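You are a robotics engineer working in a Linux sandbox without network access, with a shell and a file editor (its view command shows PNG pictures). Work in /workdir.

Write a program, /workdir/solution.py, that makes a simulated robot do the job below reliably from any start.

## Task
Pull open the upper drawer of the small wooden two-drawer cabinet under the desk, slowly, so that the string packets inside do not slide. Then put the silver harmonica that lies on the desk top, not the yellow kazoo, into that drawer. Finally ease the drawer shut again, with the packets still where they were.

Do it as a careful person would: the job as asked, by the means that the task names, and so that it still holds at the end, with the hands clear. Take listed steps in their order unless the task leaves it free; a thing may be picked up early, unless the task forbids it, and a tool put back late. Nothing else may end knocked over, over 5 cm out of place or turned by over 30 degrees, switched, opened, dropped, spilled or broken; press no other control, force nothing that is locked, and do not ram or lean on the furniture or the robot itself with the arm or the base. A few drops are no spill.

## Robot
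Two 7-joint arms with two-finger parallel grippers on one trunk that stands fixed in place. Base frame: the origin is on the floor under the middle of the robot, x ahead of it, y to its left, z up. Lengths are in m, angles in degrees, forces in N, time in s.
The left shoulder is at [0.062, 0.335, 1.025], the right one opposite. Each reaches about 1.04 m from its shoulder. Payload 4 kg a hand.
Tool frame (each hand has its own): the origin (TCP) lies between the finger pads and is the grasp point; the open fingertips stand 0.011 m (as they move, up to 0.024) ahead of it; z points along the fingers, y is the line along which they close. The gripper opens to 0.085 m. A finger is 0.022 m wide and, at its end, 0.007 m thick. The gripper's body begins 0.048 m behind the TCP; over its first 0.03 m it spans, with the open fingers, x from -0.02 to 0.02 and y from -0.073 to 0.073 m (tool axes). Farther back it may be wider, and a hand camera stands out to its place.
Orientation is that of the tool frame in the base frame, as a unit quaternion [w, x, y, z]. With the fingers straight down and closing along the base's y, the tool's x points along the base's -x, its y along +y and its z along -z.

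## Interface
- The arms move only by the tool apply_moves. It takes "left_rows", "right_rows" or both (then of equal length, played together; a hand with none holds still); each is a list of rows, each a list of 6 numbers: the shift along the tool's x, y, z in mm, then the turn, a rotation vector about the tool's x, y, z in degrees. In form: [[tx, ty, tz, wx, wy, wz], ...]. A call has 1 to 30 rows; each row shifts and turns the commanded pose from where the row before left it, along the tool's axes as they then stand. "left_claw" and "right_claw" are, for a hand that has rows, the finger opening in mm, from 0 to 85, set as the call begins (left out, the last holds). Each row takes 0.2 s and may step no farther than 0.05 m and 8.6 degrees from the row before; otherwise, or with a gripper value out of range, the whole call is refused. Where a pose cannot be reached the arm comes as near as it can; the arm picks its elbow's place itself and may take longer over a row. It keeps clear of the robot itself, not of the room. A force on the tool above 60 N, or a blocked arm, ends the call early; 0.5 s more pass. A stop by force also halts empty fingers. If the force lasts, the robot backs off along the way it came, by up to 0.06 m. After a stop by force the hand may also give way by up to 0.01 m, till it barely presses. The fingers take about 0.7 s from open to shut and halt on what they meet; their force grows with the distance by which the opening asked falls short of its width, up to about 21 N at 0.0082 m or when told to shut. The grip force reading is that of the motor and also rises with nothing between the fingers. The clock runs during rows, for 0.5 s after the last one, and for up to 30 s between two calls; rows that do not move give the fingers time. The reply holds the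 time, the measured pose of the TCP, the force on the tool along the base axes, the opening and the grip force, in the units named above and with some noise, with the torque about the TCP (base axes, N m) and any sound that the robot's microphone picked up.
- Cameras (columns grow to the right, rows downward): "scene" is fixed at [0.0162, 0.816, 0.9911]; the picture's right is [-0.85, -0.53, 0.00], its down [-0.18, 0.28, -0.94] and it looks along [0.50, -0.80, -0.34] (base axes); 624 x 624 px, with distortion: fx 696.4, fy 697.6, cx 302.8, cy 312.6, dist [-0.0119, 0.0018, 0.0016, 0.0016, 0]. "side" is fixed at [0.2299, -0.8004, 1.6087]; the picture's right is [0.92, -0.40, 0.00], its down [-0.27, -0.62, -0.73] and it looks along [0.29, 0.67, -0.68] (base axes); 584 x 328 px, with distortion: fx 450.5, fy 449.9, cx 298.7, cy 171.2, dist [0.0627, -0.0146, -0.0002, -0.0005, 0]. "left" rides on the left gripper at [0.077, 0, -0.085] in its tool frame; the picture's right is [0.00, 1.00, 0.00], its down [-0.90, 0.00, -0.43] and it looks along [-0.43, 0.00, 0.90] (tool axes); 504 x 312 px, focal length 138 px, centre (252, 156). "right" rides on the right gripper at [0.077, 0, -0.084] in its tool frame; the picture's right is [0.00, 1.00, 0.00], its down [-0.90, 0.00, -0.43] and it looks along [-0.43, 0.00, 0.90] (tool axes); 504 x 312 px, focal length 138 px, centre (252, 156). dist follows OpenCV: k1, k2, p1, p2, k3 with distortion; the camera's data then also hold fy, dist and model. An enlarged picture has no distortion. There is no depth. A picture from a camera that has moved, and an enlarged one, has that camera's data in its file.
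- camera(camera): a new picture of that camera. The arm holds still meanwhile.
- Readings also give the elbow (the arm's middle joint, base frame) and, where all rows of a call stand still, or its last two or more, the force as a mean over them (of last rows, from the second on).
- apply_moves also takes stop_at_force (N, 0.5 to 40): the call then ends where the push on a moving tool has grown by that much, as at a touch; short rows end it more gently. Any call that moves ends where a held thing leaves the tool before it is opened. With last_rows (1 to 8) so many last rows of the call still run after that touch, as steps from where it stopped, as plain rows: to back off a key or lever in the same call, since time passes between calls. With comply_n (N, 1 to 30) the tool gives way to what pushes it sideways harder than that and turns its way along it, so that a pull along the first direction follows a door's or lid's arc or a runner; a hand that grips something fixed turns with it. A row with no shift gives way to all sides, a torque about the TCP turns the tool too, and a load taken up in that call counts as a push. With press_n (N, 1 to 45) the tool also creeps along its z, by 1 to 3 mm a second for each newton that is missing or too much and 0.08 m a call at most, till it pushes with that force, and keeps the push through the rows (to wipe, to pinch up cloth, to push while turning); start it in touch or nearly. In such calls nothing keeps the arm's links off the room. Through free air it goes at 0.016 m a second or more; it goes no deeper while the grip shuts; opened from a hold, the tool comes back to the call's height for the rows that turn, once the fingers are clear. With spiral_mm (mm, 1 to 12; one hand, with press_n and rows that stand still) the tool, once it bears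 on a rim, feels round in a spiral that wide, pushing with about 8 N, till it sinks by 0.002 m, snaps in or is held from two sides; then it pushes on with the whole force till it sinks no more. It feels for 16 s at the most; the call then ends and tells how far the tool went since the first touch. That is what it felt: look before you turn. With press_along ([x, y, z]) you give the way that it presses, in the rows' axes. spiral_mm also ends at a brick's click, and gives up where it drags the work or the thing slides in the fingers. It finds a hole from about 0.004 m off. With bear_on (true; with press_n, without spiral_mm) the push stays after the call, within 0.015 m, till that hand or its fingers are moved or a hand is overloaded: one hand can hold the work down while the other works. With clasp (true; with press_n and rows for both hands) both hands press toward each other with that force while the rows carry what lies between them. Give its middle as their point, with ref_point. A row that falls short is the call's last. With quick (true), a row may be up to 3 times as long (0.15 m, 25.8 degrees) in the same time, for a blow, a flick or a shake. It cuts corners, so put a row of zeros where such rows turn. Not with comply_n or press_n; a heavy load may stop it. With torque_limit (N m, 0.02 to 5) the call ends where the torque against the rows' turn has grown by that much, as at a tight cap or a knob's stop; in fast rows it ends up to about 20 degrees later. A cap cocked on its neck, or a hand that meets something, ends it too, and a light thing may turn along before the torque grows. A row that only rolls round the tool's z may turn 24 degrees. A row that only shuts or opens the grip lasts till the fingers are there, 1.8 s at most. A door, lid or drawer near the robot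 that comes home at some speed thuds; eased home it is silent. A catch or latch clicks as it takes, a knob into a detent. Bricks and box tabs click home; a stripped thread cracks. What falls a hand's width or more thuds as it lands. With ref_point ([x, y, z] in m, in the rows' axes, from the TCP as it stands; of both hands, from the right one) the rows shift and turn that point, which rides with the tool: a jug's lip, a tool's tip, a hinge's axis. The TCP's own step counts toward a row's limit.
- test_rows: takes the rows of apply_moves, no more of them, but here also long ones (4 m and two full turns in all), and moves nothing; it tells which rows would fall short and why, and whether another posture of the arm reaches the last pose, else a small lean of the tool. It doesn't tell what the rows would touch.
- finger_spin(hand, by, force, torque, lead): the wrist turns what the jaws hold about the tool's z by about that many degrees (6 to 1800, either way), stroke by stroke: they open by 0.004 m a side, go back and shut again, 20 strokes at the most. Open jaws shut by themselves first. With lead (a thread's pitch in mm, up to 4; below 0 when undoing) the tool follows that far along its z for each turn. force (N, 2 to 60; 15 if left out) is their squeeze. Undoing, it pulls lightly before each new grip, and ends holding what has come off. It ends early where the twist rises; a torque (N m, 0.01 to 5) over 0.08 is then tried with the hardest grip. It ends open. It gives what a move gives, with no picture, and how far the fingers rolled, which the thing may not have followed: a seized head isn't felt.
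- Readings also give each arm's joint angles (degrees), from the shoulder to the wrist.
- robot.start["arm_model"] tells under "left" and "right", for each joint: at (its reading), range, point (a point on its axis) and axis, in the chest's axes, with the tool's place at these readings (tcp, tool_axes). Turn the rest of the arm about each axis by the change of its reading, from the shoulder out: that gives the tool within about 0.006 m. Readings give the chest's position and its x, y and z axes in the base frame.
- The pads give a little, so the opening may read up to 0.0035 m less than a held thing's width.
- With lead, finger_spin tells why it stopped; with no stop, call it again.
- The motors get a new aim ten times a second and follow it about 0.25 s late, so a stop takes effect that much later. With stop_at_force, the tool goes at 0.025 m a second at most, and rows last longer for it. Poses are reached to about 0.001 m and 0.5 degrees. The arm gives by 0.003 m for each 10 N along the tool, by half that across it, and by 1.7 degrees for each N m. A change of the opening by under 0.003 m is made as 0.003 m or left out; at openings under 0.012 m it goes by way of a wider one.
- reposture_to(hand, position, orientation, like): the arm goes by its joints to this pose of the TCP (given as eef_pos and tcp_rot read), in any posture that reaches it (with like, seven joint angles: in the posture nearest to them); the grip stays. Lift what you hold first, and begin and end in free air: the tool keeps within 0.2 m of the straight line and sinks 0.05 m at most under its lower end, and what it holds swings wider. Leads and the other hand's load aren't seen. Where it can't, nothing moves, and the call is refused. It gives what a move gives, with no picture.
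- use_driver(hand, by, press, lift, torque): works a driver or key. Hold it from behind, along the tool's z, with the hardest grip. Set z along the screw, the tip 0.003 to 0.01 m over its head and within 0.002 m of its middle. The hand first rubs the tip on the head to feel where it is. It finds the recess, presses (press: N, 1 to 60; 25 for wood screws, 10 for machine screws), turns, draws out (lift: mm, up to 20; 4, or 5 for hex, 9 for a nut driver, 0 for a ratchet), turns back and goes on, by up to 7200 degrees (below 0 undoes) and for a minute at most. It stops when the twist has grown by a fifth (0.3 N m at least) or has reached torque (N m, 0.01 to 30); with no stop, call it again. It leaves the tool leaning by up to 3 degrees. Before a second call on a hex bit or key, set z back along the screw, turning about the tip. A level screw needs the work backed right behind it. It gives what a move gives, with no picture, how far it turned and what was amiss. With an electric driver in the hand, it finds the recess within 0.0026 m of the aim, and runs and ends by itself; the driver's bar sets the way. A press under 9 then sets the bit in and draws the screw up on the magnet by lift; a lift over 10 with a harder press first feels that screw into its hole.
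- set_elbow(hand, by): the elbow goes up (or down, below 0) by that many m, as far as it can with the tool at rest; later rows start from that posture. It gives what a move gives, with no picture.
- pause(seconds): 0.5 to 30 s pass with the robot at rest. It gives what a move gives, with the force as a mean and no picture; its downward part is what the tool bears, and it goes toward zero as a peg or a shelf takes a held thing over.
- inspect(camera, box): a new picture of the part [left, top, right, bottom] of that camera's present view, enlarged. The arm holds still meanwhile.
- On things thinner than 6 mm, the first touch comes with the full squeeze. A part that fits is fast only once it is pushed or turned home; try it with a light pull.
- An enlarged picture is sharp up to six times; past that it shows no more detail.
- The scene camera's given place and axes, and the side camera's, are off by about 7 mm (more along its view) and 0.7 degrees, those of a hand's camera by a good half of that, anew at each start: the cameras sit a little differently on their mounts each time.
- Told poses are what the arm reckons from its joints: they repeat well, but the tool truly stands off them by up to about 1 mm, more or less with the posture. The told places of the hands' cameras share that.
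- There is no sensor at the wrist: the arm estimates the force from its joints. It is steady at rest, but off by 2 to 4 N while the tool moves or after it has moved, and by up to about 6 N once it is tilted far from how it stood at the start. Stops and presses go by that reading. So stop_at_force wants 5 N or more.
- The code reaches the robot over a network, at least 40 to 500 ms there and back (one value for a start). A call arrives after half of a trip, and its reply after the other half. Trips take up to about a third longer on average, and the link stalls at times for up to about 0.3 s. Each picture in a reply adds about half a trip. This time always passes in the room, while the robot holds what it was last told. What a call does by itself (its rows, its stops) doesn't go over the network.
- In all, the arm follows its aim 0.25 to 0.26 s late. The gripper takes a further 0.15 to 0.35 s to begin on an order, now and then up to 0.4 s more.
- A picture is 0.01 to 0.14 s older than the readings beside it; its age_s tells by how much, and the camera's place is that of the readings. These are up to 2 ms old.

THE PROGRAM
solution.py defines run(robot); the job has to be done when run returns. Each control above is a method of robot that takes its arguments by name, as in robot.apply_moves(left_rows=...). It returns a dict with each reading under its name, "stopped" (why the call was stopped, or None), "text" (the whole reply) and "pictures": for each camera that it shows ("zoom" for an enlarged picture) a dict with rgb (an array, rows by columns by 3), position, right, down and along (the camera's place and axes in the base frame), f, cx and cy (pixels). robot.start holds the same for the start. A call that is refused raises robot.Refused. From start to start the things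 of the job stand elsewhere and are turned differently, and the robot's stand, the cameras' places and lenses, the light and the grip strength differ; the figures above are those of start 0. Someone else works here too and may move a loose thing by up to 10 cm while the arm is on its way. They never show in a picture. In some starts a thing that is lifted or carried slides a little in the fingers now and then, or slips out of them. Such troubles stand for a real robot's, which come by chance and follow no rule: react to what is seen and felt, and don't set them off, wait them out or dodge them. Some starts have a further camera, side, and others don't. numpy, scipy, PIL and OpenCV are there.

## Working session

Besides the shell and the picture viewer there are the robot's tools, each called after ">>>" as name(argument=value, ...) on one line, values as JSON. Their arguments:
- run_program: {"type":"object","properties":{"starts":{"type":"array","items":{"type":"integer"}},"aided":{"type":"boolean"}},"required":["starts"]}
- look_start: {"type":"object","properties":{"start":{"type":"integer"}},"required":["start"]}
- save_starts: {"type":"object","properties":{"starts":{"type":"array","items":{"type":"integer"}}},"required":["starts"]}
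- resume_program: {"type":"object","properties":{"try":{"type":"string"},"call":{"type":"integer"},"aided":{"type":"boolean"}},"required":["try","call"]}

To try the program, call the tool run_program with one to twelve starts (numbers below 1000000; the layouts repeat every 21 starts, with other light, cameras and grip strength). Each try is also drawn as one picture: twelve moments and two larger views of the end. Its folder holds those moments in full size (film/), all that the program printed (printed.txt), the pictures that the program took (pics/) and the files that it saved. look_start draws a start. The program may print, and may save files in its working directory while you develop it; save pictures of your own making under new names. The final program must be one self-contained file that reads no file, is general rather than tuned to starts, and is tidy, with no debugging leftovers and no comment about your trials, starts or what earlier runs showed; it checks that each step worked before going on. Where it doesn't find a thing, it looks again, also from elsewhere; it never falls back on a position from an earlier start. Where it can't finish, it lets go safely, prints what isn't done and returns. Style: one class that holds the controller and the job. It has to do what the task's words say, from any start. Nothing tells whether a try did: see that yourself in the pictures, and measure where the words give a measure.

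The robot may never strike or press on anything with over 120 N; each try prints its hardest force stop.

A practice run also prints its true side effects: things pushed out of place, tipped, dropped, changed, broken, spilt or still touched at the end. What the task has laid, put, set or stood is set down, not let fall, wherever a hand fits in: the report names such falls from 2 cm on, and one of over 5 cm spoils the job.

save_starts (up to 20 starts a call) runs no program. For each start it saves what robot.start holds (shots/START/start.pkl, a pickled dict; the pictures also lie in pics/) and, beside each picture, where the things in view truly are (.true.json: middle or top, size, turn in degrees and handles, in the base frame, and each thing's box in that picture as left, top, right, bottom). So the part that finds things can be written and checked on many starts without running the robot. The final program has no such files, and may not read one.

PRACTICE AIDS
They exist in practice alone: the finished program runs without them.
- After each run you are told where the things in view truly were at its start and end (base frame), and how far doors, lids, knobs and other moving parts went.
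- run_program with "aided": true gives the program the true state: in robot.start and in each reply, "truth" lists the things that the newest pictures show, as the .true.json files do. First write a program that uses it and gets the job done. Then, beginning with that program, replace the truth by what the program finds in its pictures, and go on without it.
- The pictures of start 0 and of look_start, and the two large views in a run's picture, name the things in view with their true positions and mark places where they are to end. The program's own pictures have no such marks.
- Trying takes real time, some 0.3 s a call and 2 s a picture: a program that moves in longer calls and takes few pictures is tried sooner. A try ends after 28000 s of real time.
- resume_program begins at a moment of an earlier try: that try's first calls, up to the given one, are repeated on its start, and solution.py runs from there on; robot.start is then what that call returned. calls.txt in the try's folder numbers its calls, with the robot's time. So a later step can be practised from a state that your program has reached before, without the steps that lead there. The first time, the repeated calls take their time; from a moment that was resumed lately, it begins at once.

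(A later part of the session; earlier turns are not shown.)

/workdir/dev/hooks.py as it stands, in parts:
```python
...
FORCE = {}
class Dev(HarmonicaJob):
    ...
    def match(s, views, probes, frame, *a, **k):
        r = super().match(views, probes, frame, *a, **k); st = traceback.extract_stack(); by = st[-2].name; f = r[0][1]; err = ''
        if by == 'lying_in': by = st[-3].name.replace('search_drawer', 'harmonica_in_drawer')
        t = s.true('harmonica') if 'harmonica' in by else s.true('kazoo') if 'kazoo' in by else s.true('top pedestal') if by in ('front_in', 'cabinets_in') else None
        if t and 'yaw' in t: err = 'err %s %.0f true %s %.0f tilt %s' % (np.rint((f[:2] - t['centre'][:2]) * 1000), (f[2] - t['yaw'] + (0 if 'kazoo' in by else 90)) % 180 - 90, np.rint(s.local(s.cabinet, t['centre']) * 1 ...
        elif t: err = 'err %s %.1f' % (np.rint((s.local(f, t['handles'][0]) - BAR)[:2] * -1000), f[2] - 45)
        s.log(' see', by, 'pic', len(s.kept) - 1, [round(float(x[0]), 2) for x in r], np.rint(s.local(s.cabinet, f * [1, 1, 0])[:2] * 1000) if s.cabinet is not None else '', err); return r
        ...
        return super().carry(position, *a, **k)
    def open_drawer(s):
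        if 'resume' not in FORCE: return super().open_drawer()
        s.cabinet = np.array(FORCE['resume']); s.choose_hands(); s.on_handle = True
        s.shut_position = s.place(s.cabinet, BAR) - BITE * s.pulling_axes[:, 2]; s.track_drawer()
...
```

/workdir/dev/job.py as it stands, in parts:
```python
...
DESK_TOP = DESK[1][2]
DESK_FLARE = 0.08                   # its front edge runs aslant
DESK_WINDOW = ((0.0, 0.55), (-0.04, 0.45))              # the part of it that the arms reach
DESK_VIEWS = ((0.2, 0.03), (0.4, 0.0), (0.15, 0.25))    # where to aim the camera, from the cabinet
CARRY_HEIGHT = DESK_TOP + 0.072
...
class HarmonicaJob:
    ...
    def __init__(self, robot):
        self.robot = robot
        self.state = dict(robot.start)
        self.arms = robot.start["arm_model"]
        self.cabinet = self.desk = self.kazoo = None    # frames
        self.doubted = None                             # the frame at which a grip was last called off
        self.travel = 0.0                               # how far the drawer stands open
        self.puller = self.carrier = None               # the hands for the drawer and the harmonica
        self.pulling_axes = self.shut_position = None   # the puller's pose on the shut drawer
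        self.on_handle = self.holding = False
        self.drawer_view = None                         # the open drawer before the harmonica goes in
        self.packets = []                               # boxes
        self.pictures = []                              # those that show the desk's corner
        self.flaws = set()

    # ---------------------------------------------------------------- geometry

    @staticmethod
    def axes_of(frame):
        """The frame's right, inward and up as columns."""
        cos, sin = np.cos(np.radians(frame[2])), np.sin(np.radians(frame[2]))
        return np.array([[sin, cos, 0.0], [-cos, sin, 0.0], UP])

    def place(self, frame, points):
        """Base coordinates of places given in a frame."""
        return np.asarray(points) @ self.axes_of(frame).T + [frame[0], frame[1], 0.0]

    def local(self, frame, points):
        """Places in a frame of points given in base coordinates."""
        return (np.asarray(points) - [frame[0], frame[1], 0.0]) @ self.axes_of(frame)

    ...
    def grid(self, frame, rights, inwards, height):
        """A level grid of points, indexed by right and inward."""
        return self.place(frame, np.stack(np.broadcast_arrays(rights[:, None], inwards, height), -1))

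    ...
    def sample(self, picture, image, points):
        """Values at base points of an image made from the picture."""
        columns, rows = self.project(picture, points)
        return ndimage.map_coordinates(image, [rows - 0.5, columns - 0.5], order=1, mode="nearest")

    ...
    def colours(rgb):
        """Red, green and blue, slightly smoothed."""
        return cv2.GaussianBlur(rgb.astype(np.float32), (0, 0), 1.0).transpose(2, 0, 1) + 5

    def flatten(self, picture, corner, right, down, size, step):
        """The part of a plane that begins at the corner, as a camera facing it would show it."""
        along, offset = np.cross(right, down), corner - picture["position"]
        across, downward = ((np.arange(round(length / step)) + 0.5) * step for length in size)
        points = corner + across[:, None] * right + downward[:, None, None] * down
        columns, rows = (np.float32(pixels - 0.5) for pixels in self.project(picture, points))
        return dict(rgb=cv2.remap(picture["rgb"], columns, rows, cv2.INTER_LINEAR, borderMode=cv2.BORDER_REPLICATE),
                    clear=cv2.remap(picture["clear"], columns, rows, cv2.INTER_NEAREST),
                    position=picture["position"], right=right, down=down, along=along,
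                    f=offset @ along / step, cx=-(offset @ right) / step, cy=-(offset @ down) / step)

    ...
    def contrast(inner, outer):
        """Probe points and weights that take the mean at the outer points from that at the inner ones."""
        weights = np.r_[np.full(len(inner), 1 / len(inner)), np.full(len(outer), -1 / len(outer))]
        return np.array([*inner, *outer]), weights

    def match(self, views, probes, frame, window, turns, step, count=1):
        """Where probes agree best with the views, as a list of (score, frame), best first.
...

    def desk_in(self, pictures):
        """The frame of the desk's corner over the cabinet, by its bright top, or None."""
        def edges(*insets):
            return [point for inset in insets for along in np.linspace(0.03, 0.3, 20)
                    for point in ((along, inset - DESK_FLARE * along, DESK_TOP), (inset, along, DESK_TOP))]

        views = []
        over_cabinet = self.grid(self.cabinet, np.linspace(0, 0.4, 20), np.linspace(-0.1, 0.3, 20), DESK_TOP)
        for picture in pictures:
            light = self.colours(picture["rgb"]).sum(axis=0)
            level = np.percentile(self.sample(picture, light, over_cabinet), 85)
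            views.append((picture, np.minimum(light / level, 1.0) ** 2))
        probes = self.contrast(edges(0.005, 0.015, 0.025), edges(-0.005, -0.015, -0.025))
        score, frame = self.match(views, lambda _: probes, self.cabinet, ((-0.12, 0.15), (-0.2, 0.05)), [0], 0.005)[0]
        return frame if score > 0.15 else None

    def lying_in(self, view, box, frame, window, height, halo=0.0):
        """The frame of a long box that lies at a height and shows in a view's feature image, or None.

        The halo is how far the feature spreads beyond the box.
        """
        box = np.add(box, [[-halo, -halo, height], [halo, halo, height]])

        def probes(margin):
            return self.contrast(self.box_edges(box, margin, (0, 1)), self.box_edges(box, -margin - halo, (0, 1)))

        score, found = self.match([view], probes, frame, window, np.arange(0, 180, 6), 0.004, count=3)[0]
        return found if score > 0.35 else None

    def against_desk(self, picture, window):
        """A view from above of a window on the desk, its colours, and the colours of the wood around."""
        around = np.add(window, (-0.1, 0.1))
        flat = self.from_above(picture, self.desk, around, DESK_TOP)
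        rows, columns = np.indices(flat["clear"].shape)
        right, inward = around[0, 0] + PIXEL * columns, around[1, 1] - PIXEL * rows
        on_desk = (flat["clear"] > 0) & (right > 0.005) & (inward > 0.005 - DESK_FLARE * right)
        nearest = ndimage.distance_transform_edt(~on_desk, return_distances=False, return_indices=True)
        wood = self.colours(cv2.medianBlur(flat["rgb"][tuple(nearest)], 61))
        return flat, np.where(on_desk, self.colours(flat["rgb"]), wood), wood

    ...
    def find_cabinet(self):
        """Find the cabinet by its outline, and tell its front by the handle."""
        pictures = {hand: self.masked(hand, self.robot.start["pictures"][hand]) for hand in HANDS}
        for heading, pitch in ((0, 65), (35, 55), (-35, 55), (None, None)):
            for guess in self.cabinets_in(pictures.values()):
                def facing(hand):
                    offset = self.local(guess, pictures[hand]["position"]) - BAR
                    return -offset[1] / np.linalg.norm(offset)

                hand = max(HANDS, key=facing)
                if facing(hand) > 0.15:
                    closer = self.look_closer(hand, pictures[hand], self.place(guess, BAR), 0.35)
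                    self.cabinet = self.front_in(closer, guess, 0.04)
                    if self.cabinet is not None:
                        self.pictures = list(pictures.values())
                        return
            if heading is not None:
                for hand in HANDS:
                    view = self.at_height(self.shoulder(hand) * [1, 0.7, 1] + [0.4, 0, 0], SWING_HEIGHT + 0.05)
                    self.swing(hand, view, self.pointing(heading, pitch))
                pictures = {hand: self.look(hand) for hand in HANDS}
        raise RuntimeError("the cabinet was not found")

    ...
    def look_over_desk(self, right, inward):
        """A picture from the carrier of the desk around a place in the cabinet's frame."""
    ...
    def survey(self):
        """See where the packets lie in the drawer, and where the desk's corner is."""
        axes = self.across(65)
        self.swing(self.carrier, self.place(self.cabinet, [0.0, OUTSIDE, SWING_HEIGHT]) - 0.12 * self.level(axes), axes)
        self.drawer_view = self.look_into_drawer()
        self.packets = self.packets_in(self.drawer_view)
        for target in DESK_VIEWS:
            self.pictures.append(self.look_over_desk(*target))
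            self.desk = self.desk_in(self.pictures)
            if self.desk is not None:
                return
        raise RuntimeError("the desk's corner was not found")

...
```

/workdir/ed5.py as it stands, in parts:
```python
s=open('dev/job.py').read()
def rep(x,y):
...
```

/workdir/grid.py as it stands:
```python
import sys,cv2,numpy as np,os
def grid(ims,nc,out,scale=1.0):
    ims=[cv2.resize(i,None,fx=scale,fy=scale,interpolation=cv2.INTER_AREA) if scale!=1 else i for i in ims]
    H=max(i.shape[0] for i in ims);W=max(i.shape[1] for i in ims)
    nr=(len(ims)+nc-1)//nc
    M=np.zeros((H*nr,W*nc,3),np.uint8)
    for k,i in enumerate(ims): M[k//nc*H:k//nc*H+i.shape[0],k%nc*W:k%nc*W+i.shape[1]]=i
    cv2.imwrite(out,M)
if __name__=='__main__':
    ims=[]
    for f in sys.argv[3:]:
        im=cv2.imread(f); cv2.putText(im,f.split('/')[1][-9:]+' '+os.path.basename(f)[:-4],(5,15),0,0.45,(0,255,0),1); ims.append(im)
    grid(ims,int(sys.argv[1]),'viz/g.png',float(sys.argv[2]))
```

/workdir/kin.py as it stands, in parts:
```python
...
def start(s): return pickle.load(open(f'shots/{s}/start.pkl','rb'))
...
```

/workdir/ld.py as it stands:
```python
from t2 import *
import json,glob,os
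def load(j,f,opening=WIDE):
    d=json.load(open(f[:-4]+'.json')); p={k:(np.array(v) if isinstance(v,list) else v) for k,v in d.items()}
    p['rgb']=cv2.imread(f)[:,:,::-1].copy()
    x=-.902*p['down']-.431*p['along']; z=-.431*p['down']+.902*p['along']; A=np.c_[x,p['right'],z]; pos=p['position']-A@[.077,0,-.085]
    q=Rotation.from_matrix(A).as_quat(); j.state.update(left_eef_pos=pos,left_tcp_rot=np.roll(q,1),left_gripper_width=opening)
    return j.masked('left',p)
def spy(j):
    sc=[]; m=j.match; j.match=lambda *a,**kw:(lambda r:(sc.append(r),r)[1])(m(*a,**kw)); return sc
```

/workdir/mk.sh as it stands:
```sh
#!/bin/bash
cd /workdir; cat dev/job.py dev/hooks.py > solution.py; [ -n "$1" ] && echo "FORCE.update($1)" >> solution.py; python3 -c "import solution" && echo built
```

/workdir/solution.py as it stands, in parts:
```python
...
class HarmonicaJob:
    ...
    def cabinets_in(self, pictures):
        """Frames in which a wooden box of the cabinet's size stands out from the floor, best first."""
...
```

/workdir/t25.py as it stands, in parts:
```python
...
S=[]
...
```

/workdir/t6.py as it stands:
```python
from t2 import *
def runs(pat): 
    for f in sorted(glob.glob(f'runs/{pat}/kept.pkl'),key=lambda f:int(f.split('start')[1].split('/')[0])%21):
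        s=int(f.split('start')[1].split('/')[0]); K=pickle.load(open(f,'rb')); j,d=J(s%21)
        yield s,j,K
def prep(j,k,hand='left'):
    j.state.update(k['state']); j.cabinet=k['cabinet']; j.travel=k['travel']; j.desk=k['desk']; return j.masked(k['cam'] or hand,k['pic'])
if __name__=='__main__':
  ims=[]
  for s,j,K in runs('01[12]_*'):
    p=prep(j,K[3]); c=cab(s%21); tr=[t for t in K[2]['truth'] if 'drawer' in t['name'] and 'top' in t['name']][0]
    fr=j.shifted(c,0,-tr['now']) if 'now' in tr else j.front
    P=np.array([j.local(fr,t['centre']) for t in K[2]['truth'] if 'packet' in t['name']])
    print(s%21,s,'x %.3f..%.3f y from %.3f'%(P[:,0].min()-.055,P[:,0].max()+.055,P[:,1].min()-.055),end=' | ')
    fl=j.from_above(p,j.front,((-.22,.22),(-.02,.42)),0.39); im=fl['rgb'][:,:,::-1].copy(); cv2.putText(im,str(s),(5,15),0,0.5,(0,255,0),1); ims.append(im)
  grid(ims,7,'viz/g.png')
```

```bash
cd /workdir; python3 - <<'E'
s=open('dev/job.py').read()
def rep(a,b):
    global s
    assert s.count(a)==1,(a,s.count(a)); s=s.replace(a,b)
old=s[s.index("    def desk_in"):s.index("    def lying_in")]
new='''    def desk_in(self, picture):
        """The frame of the desk's corner over the cabinet if both edges of its bright top show, or None."""
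        def edges(insets):
            side = [(inset, inward, DESK_TOP) for inset in insets for inward in np.linspace(0.08, 0.3, 20)]
            front = [(right, inset - DESK_FLARE * right, DESK_TOP)
                     for inset in insets for right in np.linspace(0.15, 0.35, 20)]
            return side, front

        light = self.colours(self.filled(picture["rgb"], picture["clear"] > 0)).sum(axis=0)
        over_cabinet = self.grid(self.cabinet, np.linspace(0, 0.4, 20), np.linspace(-0.1, 0.3, 20), DESK_TOP)
        light = np.minimum(light / np.percentile(self.sample(picture, light, over_cabinet), 85), 1.0) ** 2
        inner, outer = np.array(edges((0.005, 0.015, 0.025))), np.array(edges((-0.005, -0.015, -0.025)))
        _, frame = self.match([(picture, light)], lambda _: self.contrast(np.vstack(inner), np.vstack(outer)),
                              self.cabinet, ((-0.12, 0.15), (-0.2, 0.05)), [0], 0.005)[0]
        inside, outside = (self.sample(picture, light, self.place(frame, points)) for points in (inner, outer))
        return frame if (inside - outside).mean(axis=1).min() > 0.25 else None

'''
rep(old,new)
rep('''    def flatten(self''','''    @staticmethod
    def filled(rgb, known):
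        """A picture whose unknown pixels are replaced by the nearest known ones."""
        return rgb[tuple(ndimage.distance_transform_edt(~known, return_distances=False, return_indices=True))]

    def flatten(self''')
rep('''        nearest = ndimage.distance_transform_edt(~on_desk, return_distances=False, return_indices=True)
        wood = self.colours(cv2.medianBlur(flat["rgb"][tuple(nearest)], 61))
''','''        wood = self.colours(cv2.medianBlur(self.filled(flat["rgb"], on_desk), 61))
''')
rep('''        self.pictures = []                              # those that show the desk's corner
''','')
rep('''                        self.pictures = list(pictures.values())
''','')
rep('''            self.pictures.append(self.look_over_desk(*target))
            self.desk = self.desk_in(self.pictures)
''','''            self.desk = self.desk_in(self.look_over_desk(*target))
''')
rep("DESK_VIEWS = ((0.2, 0.03), (0.4, 0.0), (0.15, 0.25))    #","DESK_VIEWS = ((0.2, 0.03), (0.15, 0.25), (0.4, 0.0))    #")
open('dev/job.py','w').write(s)
E
cat > t27.py <<'E'
exec(open('t26.py').read().split('def desk')[0])
R=[]
for s,j,p,c in S:
    got=[]; sm=j.sample; j.sample=lambda *a,sm=sm:(lambda r:(got.append(r),r)[1])(sm(*a))
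    b=j.desk_in(p); j.sample=sm; R.append((*(got[-2]-got[-1]).mean(1),*((np.nan,np.nan) if b is None else 1000*j.local(c,b*[1,1,0])[:2])))
X=np.array(R[n:]);R=np.array(R[:n]); print(R.min(0).round(2),R.max(0).round(2),X.round(2).tolist())
E
python3 t27.py
```

```text
Traceback (most recent call last):
  File "/workdir/t27.py", line 1, in <module>
    exec(open('t26.py').read().split('def desk')[0])
    ~~~~^^^^^^^^^^^^^^^^^^^^^^^^^^^^^^^^^^^^^^^^^^^^
  File "<string>", line 1
    exec(open('t25.py').read().split('
                                     ^
SyntaxError: unterminated string literal (detected at line 1)
```

```bash
cd /workdir; cat > t27.py <<'E'
exec(open('t25.py').read().split('def desk')[0])
n=len(S)
for s in (102,110):
    j,d=J(s%21); j.cabinet=cab(s%21)
    for f in sorted(glob.glob(f'runs/030_start{s}/pics/*_left.png'))[-2:]: S.append((s,j,load(j,f),j.cabinet))
R=[]
for s,j,p,c in S:
    got=[]; sm=j.sample; j.sample=lambda *a,sm=sm:(lambda r:(got.append(r),r)[1])(sm(*a))
    b=j.desk_in(p); j.sample=sm; R.append((*(got[-2]-got[-1]).mean(1),*((np.nan,np.nan) if b is None else 1000*j.local(c,b*[1,1,0])[:2])))
X=np.array(R[n:]);R=np.array(R[:n]); print(R.min(0).round(2),R.max(0).round(2),X.round(2).tolist())
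E
python3 t27.py
```

```text
[  0.4    0.7   27.57 -95.23] [  0.61   0.88  39.01 -81.82] [[0.22, 0.84, nan, nan], [0.3, 0.92, 36.95, -86.72], [0.34, 0.78, 27.84, -88.59], [0.44, 0.91, 31.37, -87.93]]
```

```bash
cd /workdir; python3 - <<'E'
h=open('dev/hooks.py').read()
h=h.replace("    def open_drawer(s):","""    def cabinets_in(s, pictures):
        r = super().cabinets_in(pictures); s.rounds = getattr(s, 'rounds', 0) + 1
        return [] if s.rounds <= FORCE.get('blind', 0) else r
    def choose_hands(s):
        super().choose_hands()
        if 'blind' in FORCE: raise RuntimeError('test over')
    def open_drawer(s):""")
h=h.replace("st = traceback.extract_stack(); by = st[-2].name;","st = traceback.extract_stack(); by = st[-2].name;")
open('dev/hooks.py','w').write(h)
E
./mk.sh "blind=0"; cat >> solution.py <<'E'
_run = run
def run(robot):
    FORCE['blind'] = 1 + int(robot.start['left_eef_pos'][0] * 1e4) % 3
    print('blind', FORCE['blind']); _run(robot)
E
```

```text
built
```

>>> run_program(starts=[0,10,2,19], aided=true)

```text
start 0: the program ran to its end; ended at 33 s after 9 calls; force stops 0; side effects: none; picture: runs/031_start0/film.png
truly, at the start (base frame, m): top pedestal drawer middle [0.786, 0.322, 0.411], slid to 0.0 (shut 0.0, open 0.38); harmonica middle [0.934, 0.029, 0.709], turned -159.0 degrees; kazoo middle [0.951, -0.046, 0.711], turned -45.0 degrees
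truly, at the end (base frame, m): top pedestal drawer middle [0.786, 0.322, 0.411], slid to 0.0 (shut 0.0, open 0.38); harmonica middle [0.934, 0.029, 0.709], turned -159.0 degrees
truly, parts that move: top pedestal drawer slides from 0 (shut) to 380 (open) mm: 0 at the start, 0 to 0 on the way, 0 at the end
blind 2
Not done: open the drawer, put the harmonica in it, shut the drawer (test over).
t=32 []

start 10: the program ran to its end; ended at 36 s after 9 calls; force stops 0; side effects: none; picture: runs/031_start10/film.png
truly, at the start (base frame, m): top pedestal drawer middle [0.928, 0.322, 0.411], slid to 0.0 (shut 0.0, open 0.38); harmonica middle [0.822, 0.08, 0.709], turned 153.0 degrees
truly, at the end (base frame, m): top pedestal drawer middle [0.928, 0.322, 0.411], slid to 0.0 (shut 0.0, open 0.38); harmonica middle [0.822, 0.08, 0.709], turned 153.0 degrees
truly, parts that move: top pedestal drawer slides from 0 (shut) to 380 (open) mm: 0 at the start, 0 to 0 on the way, 0 at the end
blind 2
Not done: open the drawer, put the harmonica in it, shut the drawer (test over).
t=34 []

start 2: the program ran to its end; ended at 32 s after 9 calls; force stops 0; side effects: none; picture: runs/031_start2/film.png
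truly, at the start (base frame, m): top pedestal drawer middle [0.857, 0.392, 0.411], slid to 0.0 (shut 0.0, open 0.38); harmonica middle [0.952, -0.052, 0.709], turned -33.0 degrees
truly, at the end (base frame, m): top pedestal drawer middle [0.857, 0.392, 0.411], slid to 0.0 (shut 0.0, open 0.38); harmonica middle [0.952, -0.052, 0.709], turned -33.0 degrees
truly, parts that move: top pedestal drawer slides from 0 (shut) to 380 (open) mm: 0 at the start, 0 to 0 on the way, 0 at the end
blind 2
Not done: open the drawer, put the harmonica in it, shut the drawer (test over).
t=31 []

start 19: the program ran to its end; ended at 21 s after 5 calls; force stops 0; side effects: none; picture: runs/031_start19/film.png
truly, at the start (base frame, m): top pedestal drawer middle [0.857, 0.251, 0.411], slid to 0.0 (shut 0.0, open 0.38); harmonica middle [0.842, 0.087, 0.709], turned 178.0 degrees
truly, at the end (base frame, m): top pedestal drawer middle [0.857, 0.251, 0.411], slid to 0.0 (shut 0.0, open 0.38); harmonica middle [0.842, 0.087, 0.709], turned 178.0 degrees
truly, parts that move: top pedestal drawer slides from 0 (shut) to 380 (open) mm: 0 at the start, 0 to 0 on the way, 0 at the end
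blind 1
Not done: open the drawer, put the harmonica in it, shut the drawer (test over).
t=20 []
```

```bash
cd /workdir; for d in runs/031_*; do echo $d; cut -c1-100 $d/log.txt; done; cp dev/job.py solution.py
```

```text
runs/031_start0
0  see cabinets_in pic -1 [0.79, 0.7, 0.33, 0.31]  err [-5. -5.] 1.0
8 L find_cabinet swung at 462 235 950 miss 1 F 1 -1 0 w85 q 21 8 2 125 19 25 -35 e 11 31 144 
18 R find_cabinet swung at 460 -235 950 miss 0 F 0 1 1 w85 q 22 7 3 125 18 25 -34 e 11 -32 144 
18  see cabinets_in pic 1 [0.77, 0.56, 0.4, 0.38]  err [-1.  1.] 0.3
24 L find_cabinet swung at 462 234 950 miss 1 F 0 0 1 w85 q 38 15 1 122 51 44 -110 e 14 26 143 
32 R find_cabinet swung at 460 -235 950 miss 0 F -2 0 1 w85 q -6 7 -4 132 -61 22 90 e 11 -35 144 
32  see cabinets_in pic 3 [0.78, 0.6, 0.38, 0.29]  err [-3.  4.] 0.9
32  see front_in pic 4 [0.74]  err [-3.  3.] 0.9
runs/031_start10
0  see cabinets_in pic -1 [0.75, 0.62, 0.36, 0.33]  err [ 3. -3.] 0.9
10 L find_cabinet swung at 457 234 950 miss 1 F 2 0 0 w85 q 15 7 -5 126 21 25 -37 e 11 32 144 
20 R find_cabinet swung at 459 -235 950 miss 1 F 1 0 2 w85 q 21 7 2 125 18 25 -34 e 11 -32 144 
20  see cabinets_in pic 1 [0.92, 0.77, 0.49, 0.42]  err [-7.  1.] -0.4
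26 L find_cabinet swung at 458 235 950 miss 1 F 3 1 1 w85 q 39 14 1 122 51 44 -110 e 14 26 143 
34 R find_cabinet swung at 459 -234 950 miss 0 F 1 0 0 w85 q -2 7 -1 133 -62 23 91 e 11 -34 144 
34  see cabinets_in pic 3 [0.88, 0.71, 0.4, 0.36]  err [-9.  0.] -0.2
34  see front_in pic 4 [0.83]  err [-4. -2.] -0.2
runs/031_start19
0  see cabinets_in pic -1 [0.78, 0.64, 0.39, 0.3]  err [-12. -11.] -0.3
10 L find_cabinet swung at 458 234 950 miss 1 F 0 0 -2 w85 q 15 7 -5 125 20 25 -36 e 11 32 144 
20 R find_cabinet swung at 458 -235 950 miss 0 F -1 0 1 w85 q 17 7 -2 125 20 26 -35 e 11 -32 144 
20  see cabinets_in pic 1 [0.79, 0.72, 0.49, 0.43]  err [ 4. -3.] 1.4
20  see front_in pic 2 [0.75]  err [8. 0.] 1.4
runs/031_start2
0  see cabinets_in pic -1 [0.82, 0.66, 0.34, 0.33]  err [-8.  4.] 0.6
8 L find_cabinet swung at 462 234 950 miss 0 F 0 0 2 w85 q 22 7 4 125 17 25 -33 e 11 31 144 
17 R find_cabinet swung at 460 -235 950 miss 0 F 2 -2 -1 w85 q 22 7 3 125 18 25 -34 e 11 -32 144 
17  see cabinets_in pic 1 [0.87, 0.6, 0.43, 0.31]  err [-3. -7.] -0.2
23 L find_cabinet swung at 462 235 950 miss 1 F -3 -2 4 w85 q 38 15 0 122 51 44 -110 e 14 26 143 
31 R find_cabinet swung at 460 -235 950 miss 0 F 0 0 -1 w85 q -6 7 -4 132 -61 22 90 e 11 -35 144 
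31  see cabinets_in pic 3 [0.87, 0.65, 0.41, 0.31]  err [-1. -5.] 0.3
31  see front_in pic 4 [0.84]  err [ 2. -4.] 0.3
```

```bash
cd /workdir; cmp dev/job.py solution.py && md5sum solution.py; awk 'length>120' solution.py
```

```text
5a8c3d69ebdbf7b11d5d96eebbc03f17  solution.py
```

>>> run_program(starts=[112,113,114,115,116,117,118,119,120,123,131,144])

```text
start 112: the program ran to its end; ended at 149 s after 54 calls; force stops 0; side effects: none; picture: runs/032_start112/film.png
truly, at the start (base frame, m): top pedestal drawer middle [0.786, 0.322, 0.411], slid to 0.0 (shut 0.0, open 0.38); harmonica middle [0.847, 0.072, 0.709], turned -31.0 degrees; kazoo middle [0.951, -0.046, 0.711], turned -45.0 degrees
truly, at the end (base frame, m): top pedestal drawer middle [0.786, 0.322, 0.411], slid to 0.0 (shut 0.0, open 0.38); harmonica middle [0.843, 0.434, 0.387], turned -20.0 degrees; string packet middle [0.658, 0.305, 0.393], turned -45.0 degrees; string packet middle [0.75, 0.213, 0.393], turned -43.0 degrees; string packet middle [0.75, 0.397, 0.393], turned -47.0 degrees; string packet middle [0.842, 0.305, 0.393], turned -47.0 degrees; drawer lock thumb turn middle [0.784, 0.065, 0.495], turned to -0.0 degrees (shut 0.0, open 90.0); string packet middle [0.75, 0.213, 0.387], turned -44.0 degrees; string packet middle [0.658, 0.305, 0.387], turned -48.0 degrees; string packet middle [0.75, 0.213, 0.381], turned -48.0 degrees
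truly, parts that move: top pedestal drawer slides from 0 (shut) to 380 (open) mm: 0 at the start, 0 to 357.1 on the way, 0 at the end; drawer lock thumb turn turns from 0 (shut) to 90 (open) degrees: -0 at the start, -0 to -0 on the way, -0 at the end; bottom pedestal drawer slides from 0 (shut) to 380 (open) mm: 0 at the start, 0 to 0 on the way, 0 at the end
The harmonica lies in the drawer and the drawer is shut.

start 113: the program ran to its end; ended at 151 s after 54 calls; force stops 0; side effects: none; picture: runs/032_start113/film.png
truly, at the start (base frame, m): top pedestal drawer middle [0.786, 0.322, 0.411], slid to 0.0 (shut 0.0, open 0.38); harmonica middle [0.925, 0.094, 0.709], turned 115.0 degrees
truly, at the end (base frame, m): top pedestal drawer middle [0.786, 0.322, 0.411], slid to 0.0 (shut 0.0, open 0.38); harmonica middle [0.728, 0.253, 0.387], turned 113.0 degrees; string packet middle [0.759, 0.405, 0.393], turned -45.0 degrees; string packet middle [0.851, 0.314, 0.393], turned -43.0 degrees; string packet middle [0.85, 0.497, 0.393], turned -47.0 degrees; string packet middle [0.942, 0.406, 0.393], turned -47.0 degrees; drawer lock thumb turn middle [0.784, 0.065, 0.495], turned to -0.0 degrees (shut 0.0, open 90.0)
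truly, parts that move: top pedestal drawer slides from 0 (shut) to 380 (open) mm: 0 at the start, 0 to 360.8 on the way, 0 at the end; drawer lock thumb turn turns from 0 (shut) to 90 (open) degrees: -0 at the start, -0 to -0 on the way, -0 at the end; bottom pedestal drawer slides from 0 (shut) to 380 (open) mm: 0 at the start, 0 to 0 on the way, 0 at the end
The harmonica lies in the drawer and the drawer is shut.

start 114: the program ran to its end; ended at 149 s after 54 calls; force stops 0; side effects: none; picture: runs/032_start114/film.png
truly, at the start (base frame, m): top pedestal drawer middle [0.822, 0.286, 0.411], slid to 0.0 (shut 0.0, open 0.38); harmonica middle [0.863, 0.021, 0.709], turned 49.0 degrees
truly, at the end (base frame, m): top pedestal drawer middle [0.822, 0.286, 0.411], slid to -0.0 (shut 0.0, open 0.38); harmonica middle [0.745, 0.205, 0.387], turned -75.0 degrees; string packet middle [0.754, 0.331, 0.393], turned -45.0 degrees; string packet middle [0.846, 0.239, 0.393], turned -43.0 degrees; string packet middle [0.846, 0.422, 0.393], turned -47.0 degrees; string packet middle [0.938, 0.331, 0.393], turned -47.0 degrees; drawer lock thumb turn middle [0.819, 0.03, 0.495], turned to -0.0 degrees (shut 0.0, open 90.0); string packet middle [0.846, 0.239, 0.387], turned -44.0 degrees; string packet middle [0.846, 0.239, 0.381], turned -49.0 degrees; string packet middle [0.754, 0.331, 0.387], turned -48.0 degrees
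truly, parts that move: top pedestal drawer slides from 0 (shut) to 380 (open) mm: 0 at the start, 0 to 361.8 on the way, -0 at the end; drawer lock thumb turn turns from 0 (shut) to 90 (open) degrees: -0 at the start, -0 to -0 on the way, -0 at the end; bottom pedestal drawer slides from 0 (shut) to 380 (open) mm: 0 at the start, 0 to 0 on the way, 0 at the end
The harmonica lies in the drawer and the drawer is shut.

start 115: the program ran to its end; ended at 190 s after 75 calls; force stops 0; side effects: none; picture: runs/032_start115/film.png
truly, at the start (base frame, m): top pedestal drawer middle [0.928, 0.321, 0.411], slid to 0.0 (shut 0.0, open 0.38); harmonica middle [0.822, 0.08, 0.709], turned 153.0 degrees
truly, at the end (base frame, m): top pedestal drawer middle [0.928, 0.321, 0.411], slid to -0.0 (shut 0.0, open 0.38); harmonica middle [0.922, 0.318, 0.387], turned 136.0 degrees; string packet middle [0.947, 0.452, 0.393], turned -45.0 degrees; string packet middle [1.039, 0.36, 0.393], turned -43.0 degrees; string packet middle [1.039, 0.544, 0.393], turned -47.0 degrees; string packet middle [1.131, 0.452, 0.393], turned -47.0 degrees; drawer lock thumb turn middle [0.925, 0.065, 0.495], turned to -0.0 degrees (shut 0.0, open 90.0)
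truly, parts that move: top pedestal drawer slides from 0 (shut) to 380 (open) mm: 0 at the start, 0 to 360.4 on the way, -0 at the end; drawer lock thumb turn turns from 0 (shut) to 90 (open) degrees: -0 at the start, -0 to -0 on the way, -0 at the end; bottom pedestal drawer slides from 0 (shut) to 380 (open) mm: 0 at the start, 0 to 0 on the way, 0 at the end
The harmonica lies in the drawer and the drawer is shut.

start 116: the program ran to its end; ended at 147 s after 54 calls; force stops 0; side effects: none; picture: runs/032_start116/film.png
truly, at the start (base frame, m): top pedestal drawer middle [0.893, 0.286, 0.411], slid to 0.0 (shut 0.0, open 0.38); harmonica middle [0.832, 0.072, 0.709], turned 55.0 degrees
truly, at the end (base frame, m): top pedestal drawer middle [0.893, 0.286, 0.411], slid to 0.0 (shut 0.0, open 0.38); harmonica middle [0.844, 0.227, 0.387], turned -58.0 degrees; string packet middle [0.87, 0.376, 0.393], turned -45.0 degrees; string packet middle [0.962, 0.284, 0.393], turned -43.0 degrees; string packet middle [0.962, 0.468, 0.393], turned -47.0 degrees; string packet middle [1.054, 0.376, 0.393], turned -47.0 degrees; drawer lock thumb turn middle [0.89, 0.03, 0.495], turned to -0.0 degrees (shut 0.0, open 90.0)
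truly, parts that move: top pedestal drawer slides from 0 (shut) to 380 (open) mm: 0 at the start, 0 to 362.4 on the way, 0 at the end; drawer lock thumb turn turns from 0 (shut) to 90 (open) degrees: -0 at the start, -0 to -0 on the way, -0 at the end; bottom pedestal drawer slides from 0 (shut) to 380 (open) mm: 0 at the start, 0 to 0 on the way, 0 at the end
The harmonica lies in the drawer and the drawer is shut.

start 117: the program ran to its end; ended at 151 s after 62 calls; force stops 0; side effects: none; picture: runs/032_start117/film.png
truly, at the start (base frame, m): top pedestal drawer middle [0.893, 0.286, 0.411], slid to 0.0 (shut 0.0, open 0.38); harmonica middle [0.87, 0.112, 0.709], turned 145.0 degrees
truly, at the end (base frame, m): top pedestal drawer middle [0.893, 0.286, 0.411], slid to 0.0 (shut 0.0, open 0.38); harmonica middle [0.839, 0.2, 0.387], turned 104.0 degrees; string packet middle [0.851, 0.356, 0.393], turned -45.0 degrees; string packet middle [0.943, 0.264, 0.393], turned -43.0 degrees; string packet middle [0.943, 0.448, 0.393], turned -47.0 degrees; string packet middle [1.035, 0.356, 0.393], turned -47.0 degrees; drawer lock thumb turn middle [0.89, 0.03, 0.495], turned to -0.0 degrees (shut 0.0, open 90.0)
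truly, parts that move: top pedestal drawer slides from 0 (shut) to 380 (open) mm: 0 at the start, 0 to 360.9 on the way, 0 at the end; drawer lock thumb turn turns from 0 (shut) to 90 (open) degrees: -0 at the start, -0 to -0 on the way, -0 at the end; bottom pedestal drawer slides from 0 (shut) to 380 (open) mm: 0 at the start, 0 to 0 on the way, 0 at the end
The harmonica lies in the drawer and the drawer is shut.

start 118: the program ran to its end; ended at 152 s after 54 calls; force stops 0; side effects: none; picture: runs/032_start118/film.png
truly, at the start (base frame, m): top pedestal drawer middle [0.892, 0.357, 0.411], slid to 0.0 (shut 0.0, open 0.38); harmonica middle [0.815, 0.172, 0.709], turned 26.0 degrees
truly, at the end (base frame, m): top pedestal drawer middle [0.892, 0.357, 0.411], slid to -0.0 (shut 0.0, open 0.38); harmonica middle [0.897, 0.339, 0.387], turned -45.0 degrees; string packet middle [0.909, 0.485, 0.393], turned -45.0 degrees; string packet middle [1.001, 0.394, 0.393], turned -43.0 degrees; string packet middle [1.001, 0.577, 0.393], turned -47.0 degrees; string packet middle [1.093, 0.486, 0.393], turned -47.0 degrees; drawer lock thumb turn middle [0.89, 0.101, 0.495], turned to -0.0 degrees (shut 0.0, open 90.0)
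truly, parts that move: top pedestal drawer slides from 0 (shut) to 380 (open) mm: 0 at the start, 0 to 363.1 on the way, -0 at the end; drawer lock thumb turn turns from 0 (shut) to 90 (open) degrees: -0 at the start, -0 to -0 on the way, -0 at the end; bottom pedestal drawer slides from 0 (shut) to 380 (open) mm: 0 at the start, 0 to 0 on the way, 0 at the end
The harmonica lies in the drawer and the drawer is shut.

start 119: the program ran to its end; ended at 159 s after 54 calls; force stops 0; side effects: none; picture: runs/032_start119/film.png
truly, at the start (base frame, m): top pedestal drawer middle [0.892, 0.357, 0.411], slid to 0.0 (shut 0.0, open 0.38); harmonica middle [0.856, 0.089, 0.709], turned -33.0 degrees
truly, at the end (base frame, m): top pedestal drawer middle [0.892, 0.357, 0.411], slid to 0.0001 (shut 0.0, open 0.38); harmonica middle [0.822, 0.287, 0.387], turned -76.0 degrees; string packet middle [0.85, 0.427, 0.393], turned -45.0 degrees; string packet middle [0.942, 0.335, 0.393], turned -43.0 degrees; string packet middle [0.942, 0.519, 0.393], turned -47.0 degrees; string packet middle [1.034, 0.427, 0.393], turned -47.0 degrees; drawer lock thumb turn middle [0.889, 0.101, 0.495], turned to -0.0 degrees (shut 0.0, open 90.0)
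truly, parts that move: top pedestal drawer slides from 0 (shut) to 380 (open) mm: 0 at the start, 0 to 359.4 on the way, 0.1 at the end; drawer lock thumb turn turns from 0 (shut) to 90 (open) degrees: -0 at the start, -0 to -0 on the way, -0 at the end; bottom pedestal drawer slides from 0 (shut) to 380 (open) mm: 0 at the start, 0 to 0 on the way, 0 at the end
The harmonica lies in the drawer and the drawer is shut.

start 120: the program ran to its end; ended at 148 s after 54 calls; force stops 0; side effects: none; picture: runs/032_start120/film.png
truly, at the start (base frame, m): top pedestal drawer middle [0.822, 0.286, 0.411], slid to 0.0 (shut 0.0, open 0.38); harmonica middle [0.966, 0.109, 0.709], turned 41.0 degrees
truly, at the end (base frame, m): top pedestal drawer middle [0.822, 0.286, 0.411], slid to 0.0 (shut 0.0, open 0.38); harmonica middle [0.796, 0.221, 0.387], turned -46.0 degrees; string packet middle [0.804, 0.38, 0.393], turned -45.0 degrees; string packet middle [0.896, 0.288, 0.393], turned -43.0 degrees; string packet middle [0.896, 0.472, 0.393], turned -47.0 degrees; string packet middle [0.988, 0.38, 0.393], turned -47.0 degrees; drawer lock thumb turn middle [0.819, 0.03, 0.495], turned to -0.0 degrees (shut 0.0, open 90.0)
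truly, parts that move: top pedestal drawer slides from 0 (shut) to 380 (open) mm: 0 at the start, 0 to 360.4 on the way, 0 at the end; drawer lock thumb turn turns from 0 (shut) to 90 (open) degrees: -0 at the start, -0 to -0 on the way, -0 at the end; bottom pedestal drawer slides from 0 (shut) to 380 (open) mm: 0 at the start, 0 to 0 on the way, 0 at the end
The harmonica lies in the drawer and the drawer is shut.

start 123: the program ran to its end; ended at 165 s after 57 calls; force stops 0; side effects: none; picture: runs/032_start123/film.png
truly, at the start (base frame, m): top pedestal drawer middle [0.786, 0.322, 0.411], slid to 0.0 (shut 0.0, open 0.38); harmonica middle [0.835, 0.28, 0.709], turned -131.0 degrees; metronome winding key middle [0.543, 0.843, 0.815], turned to 0.0 degrees (shut 0.0, open 360.0); metronome weight middle [0.45, 0.847, 0.918], slid to 0.0399 (shut 0.0, open 0.08); metronome arm middle [0.452, 0.849, 0.892], turned to 0.0 degrees (shut -25.0, open 25.0); metronome stop lever middle [0.435, 0.832, 0.801], turned to -18.0 degrees (shut -18.0, open 18.0); metronome middle [0.483, 0.88, 0.885], turned -45.0 degrees
truly, at the end (base frame, m): top pedestal drawer middle [0.786, 0.322, 0.411], slid to -0.0 (shut 0.0, open 0.38); harmonica middle [0.722, 0.247, 0.387], turned 104.0 degrees; string packet middle [0.737, 0.384, 0.393], turned -45.0 degrees; string packet middle [0.829, 0.292, 0.393], turned -43.0 degrees; string packet middle [0.829, 0.476, 0.393], turned -47.0 degrees; string packet middle [0.921, 0.384, 0.393], turned -47.0 degrees; drawer lock thumb turn middle [0.784, 0.065, 0.495], turned to -0.0 degrees (shut 0.0, open 90.0)
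truly, parts that move: top pedestal drawer slides from 0 (shut) to 380 (open) mm: 0 at the start, 0 to 360.9 on the way, -0 at the end; metronome winding key turns from 0 (shut) to 360 (open) degrees: 0 at the start, 0 to 0 on the way, 0 at the end; metronome weight slides from 0 (shut) to 80 (open) mm: 39.9 at the start, 39.9 to 39.9 on the way, 39.9 at the end; metronome arm turns from -25 (shut) to 25 (open) degrees: 0 at the start, 0 to 0 on the way, 0 at the end; metronome stop lever turns from -18 (shut) to 18 (open) degrees: -18 at the start, -18 to -18 on the way, -18 at the end; drawer lock thumb turn turns from 0 (shut) to 90 (open) degrees: -0 at the start, -0 to -0 on the way, -0 at the end; bottom pedestal drawer slides from 0 (shut) to 380 (open) mm: 0 at the start, 0 to 0 on the way, 0 at the end
The harmonica lies in the drawer and the drawer is shut.

start 131: the program ran to its end; ended at 152 s after 57 calls; force stops 0; side effects: none; picture: runs/032_start131/film.png
truly, at the start (base frame, m): top pedestal drawer middle [0.857, 0.392, 0.411], slid to 0.0 (shut 0.0, open 0.38); harmonica middle [0.863, 0.21, 0.709], turned 28.0 degrees; metronome winding key middle [0.614, 0.913, 0.815], turned to 0.0 degrees (shut 0.0, open 360.0); metronome arm middle [0.523, 0.919, 0.892], turned to 0.0 degrees (shut -25.0, open 25.0)
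truly, at the end (base frame, m): top pedestal drawer middle [0.857, 0.392, 0.411], slid to 0.0 (shut 0.0, open 0.38); harmonica middle [0.776, 0.311, 0.387], turned -77.0 degrees; string packet middle [0.795, 0.441, 0.393], turned -45.0 degrees; string packet middle [0.887, 0.349, 0.393], turned -43.0 degrees; string packet middle [0.887, 0.533, 0.393], turned -47.0 degrees; string packet middle [0.979, 0.441, 0.393], turned -47.0 degrees; drawer lock thumb turn middle [0.854, 0.136, 0.495], turned to -0.0 degrees (shut 0.0, open 90.0); string packet middle [0.887, 0.349, 0.387], turned -44.0 degrees; string packet middle [0.887, 0.349, 0.381], turned -49.0 degrees; string packet middle [0.795, 0.441, 0.387], turned -48.0 degrees
truly, parts that move: top pedestal drawer slides from 0 (shut) to 380 (open) mm: 0 at the start, 0 to 359.2 on the way, 0 at the end; metronome winding key turns from 0 (shut) to 360 (open) degrees: 0 at the start, 0 to 0 on the way, 0 at the end; metronome arm turns from -25 (shut) to 25 (open) degrees: 0 at the start, 0 to 0 on the way, 0 at the end; drawer lock thumb turn turns from 0 (shut) to 90 (open) degrees: -0 at the start, -0 to -0 on the way, -0 at the end; bottom pedestal drawer slides from 0 (shut) to 380 (open) mm: 0 at the start, 0 to 0 on the way, 0 at the end
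The harmonica lies in the drawer and the drawer is shut.

start 144: the program ran to its end; ended at 155 s after 54 calls; force stops 0; side effects: none; picture: runs/032_start144/film.png
truly, at the start (base frame, m): top pedestal drawer middle [0.787, 0.321, 0.411], slid to 0.0 (shut 0.0, open 0.38); harmonica middle [0.835, 0.279, 0.709], turned -131.0 degrees; metronome weight middle [0.45, 0.846, 0.918], slid to 0.0399 (shut 0.0, open 0.08)
truly, at the end (base frame, m): top pedestal drawer middle [0.787, 0.321, 0.411], slid to -0.0 (shut 0.0, open 0.38); harmonica middle [0.715, 0.257, 0.387], turned 103.0 degrees; string packet middle [0.738, 0.384, 0.393], turned -45.0 degrees; string packet middle [0.829, 0.292, 0.393], turned -43.0 degrees; string packet middle [0.829, 0.476, 0.393], turned -47.0 degrees; string packet middle [0.921, 0.384, 0.393], turned -47.0 degrees; drawer lock thumb turn middle [0.784, 0.065, 0.495], turned to -0.0 degrees (shut 0.0, open 90.0); string packet middle [0.829, 0.292, 0.387], turned -44.0 degrees
truly, parts that move: top pedestal drawer slides from 0 (shut) to 380 (open) mm: 0 at the start, 0 to 358.4 on the way, -0 at the end; metronome weight slides from 0 (shut) to 80 (open) mm: 39.9 at the start, 39.9 to 39.9 on the way, 39.9 at the end; drawer lock thumb turn turns from 0 (shut) to 90 (open) degrees: -0 at the start, -0 to -0 on the way, -0 at the end; bottom pedestal drawer slides from 0 (shut) to 380 (open) mm: 0 at the start, 0 to 0 on the way, 0 at the end
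The harmonica lies in the drawer and the drawer is shut.
```

```bash
cd /workdir; for s in 115 117 123 131; do echo "$s: $(awk '{printf "%s%s ", substr($4,1,1), ($4=="apply_moves"?int($2):"")}' runs/032_start$s/calls.txt | cut -d' ' -f20-66)"; done; python3 grid.py 5 0.55 $(ls runs/032_start115/pics/*_left.png | tail -n +4 | head -10) $(ls runs/032_start117/pics/*_left.png | tail -n +5| head -5) $(ls runs/032_start123/pics/*_left.png | tail -n +4| head -5) $(ls runs/032_start131/pics/*_left.png | tail -n +4| head -5)
```

```text
115: a68 c c i a72 c i a76 c a79 c i a82 c i a85 c a90 c a94 a96 a98 a101 c i a103 c i a107 c a112 c a115 a118 a120 a123 a127 a133 a137 a139 a142 a145 a149 a151 c i a155
117: a62 c c i a65 c i a67 c a69 c i a71 c i a74 c a78 c a81 a83 a85 a89 a93 a98 a103 a105 a107 a109 a113 a116 c i a118 r a126 a131 a136 a142 a144 a147 a150 c 
123: a67 c c i a72 c i a75 c i a79 c a83 c a87 a89 a93 a98 a102 a107 a112 a114 a117 a119 a123 a126 c i a129 r a138 a144 a149 a155 a158 a160 a164 c 
131: a64 c c i a68 c i a69 c i a72 c a76 c a79 a81 a84 a88 a92 a98 a102 a104 a106 a109 a113 a115 c i a118 r a127 a132 a137 a143 a145 a148 a151 c 
```

View /workdir/viz/g.png

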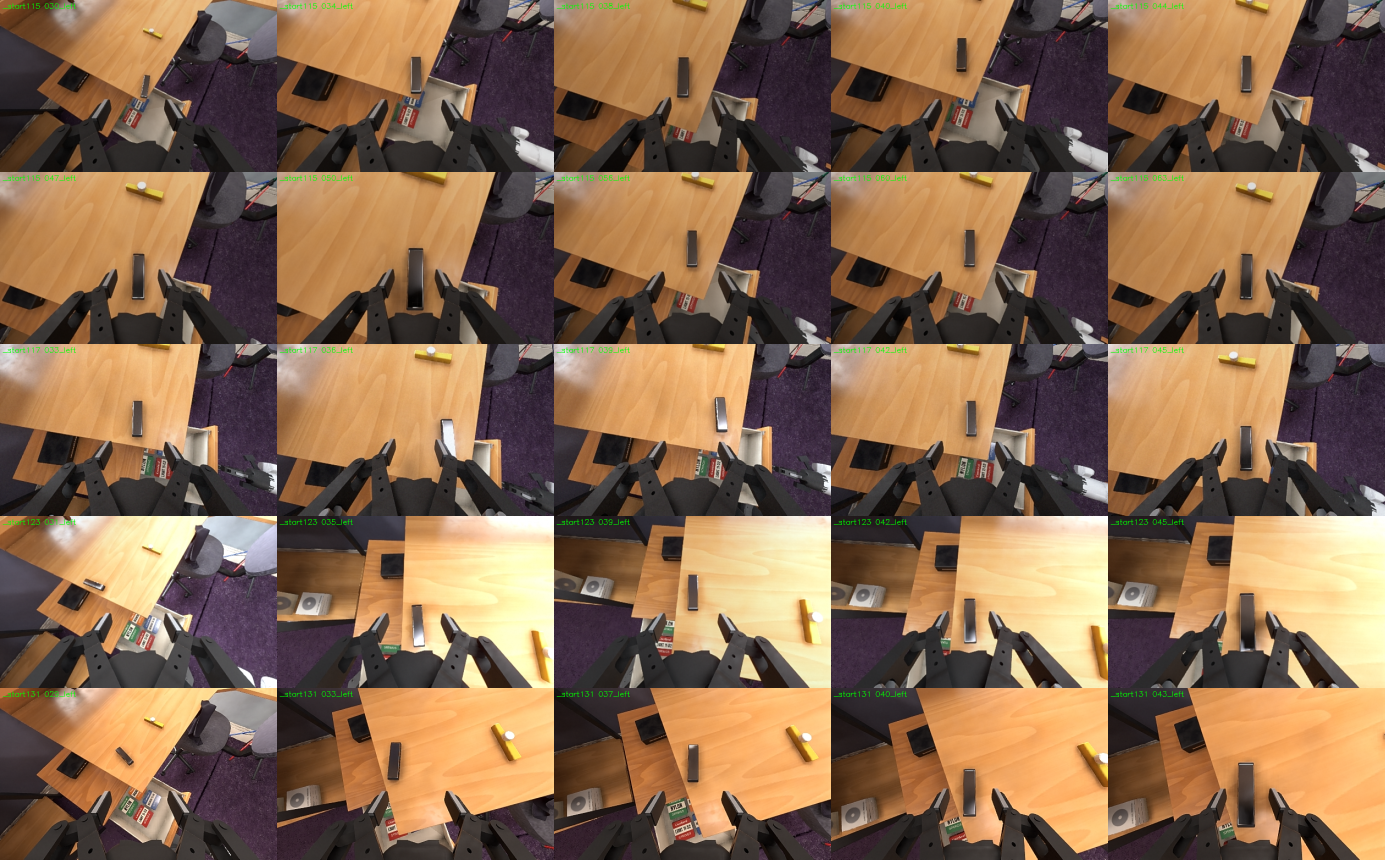

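View /workdir/runs/032_start115/film.png

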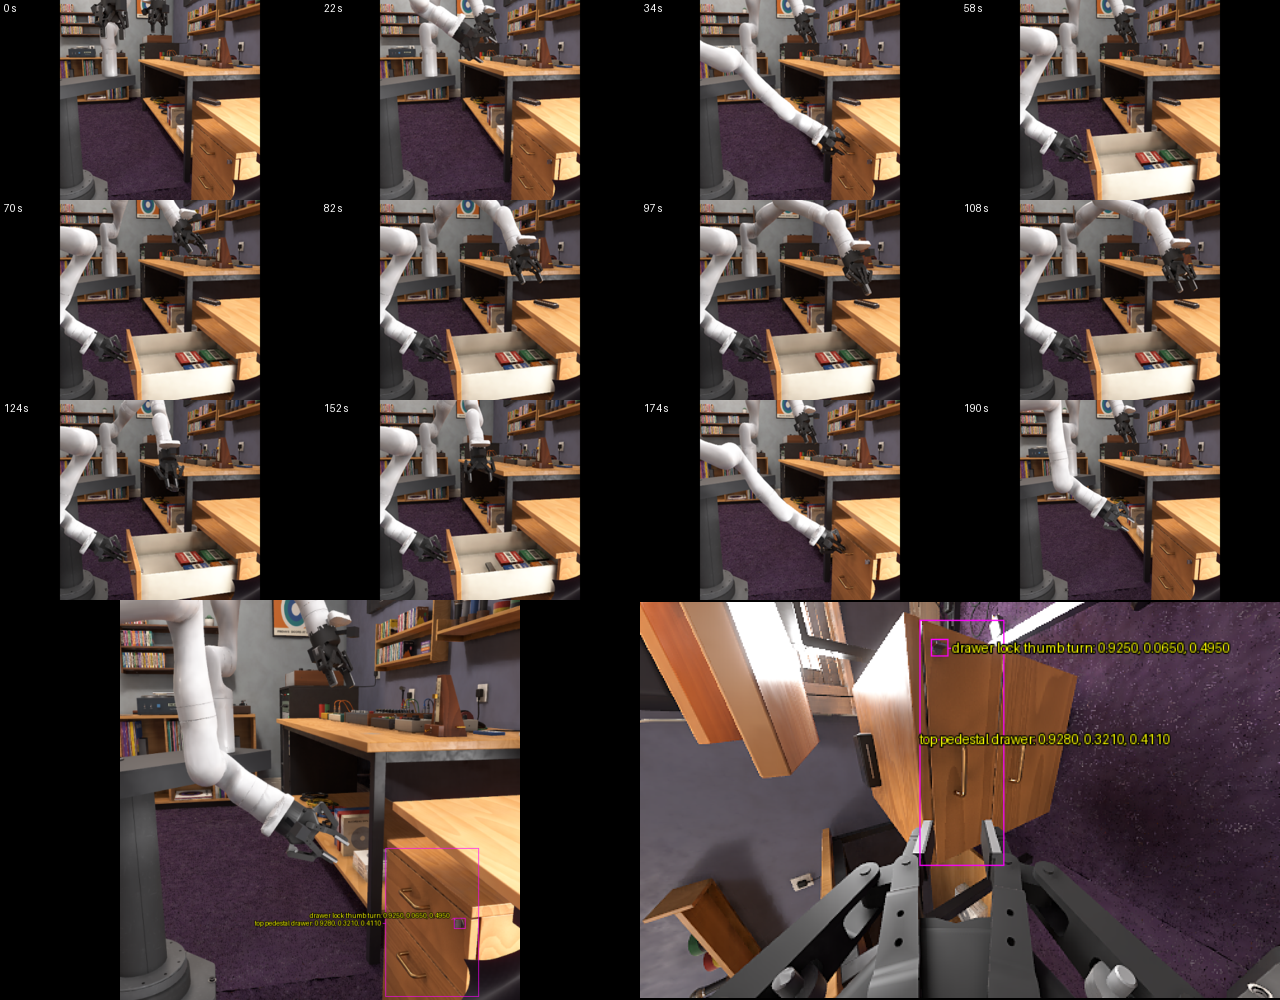

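```bash
cd /workdir; grep -nE " (90|94|96|98)\.[0-9] s" runs/032_start115/calls.txt; cat > solution.py <<'E'
def run(robot):
    print(robot.start["text"][:500])
E
```

```text
37:37 90.5 s apply_moves
38:38 90.8 s camera
39:39 94.4 s apply_moves
40:40 96.9 s apply_moves
41:41 98.9 s apply_moves
```

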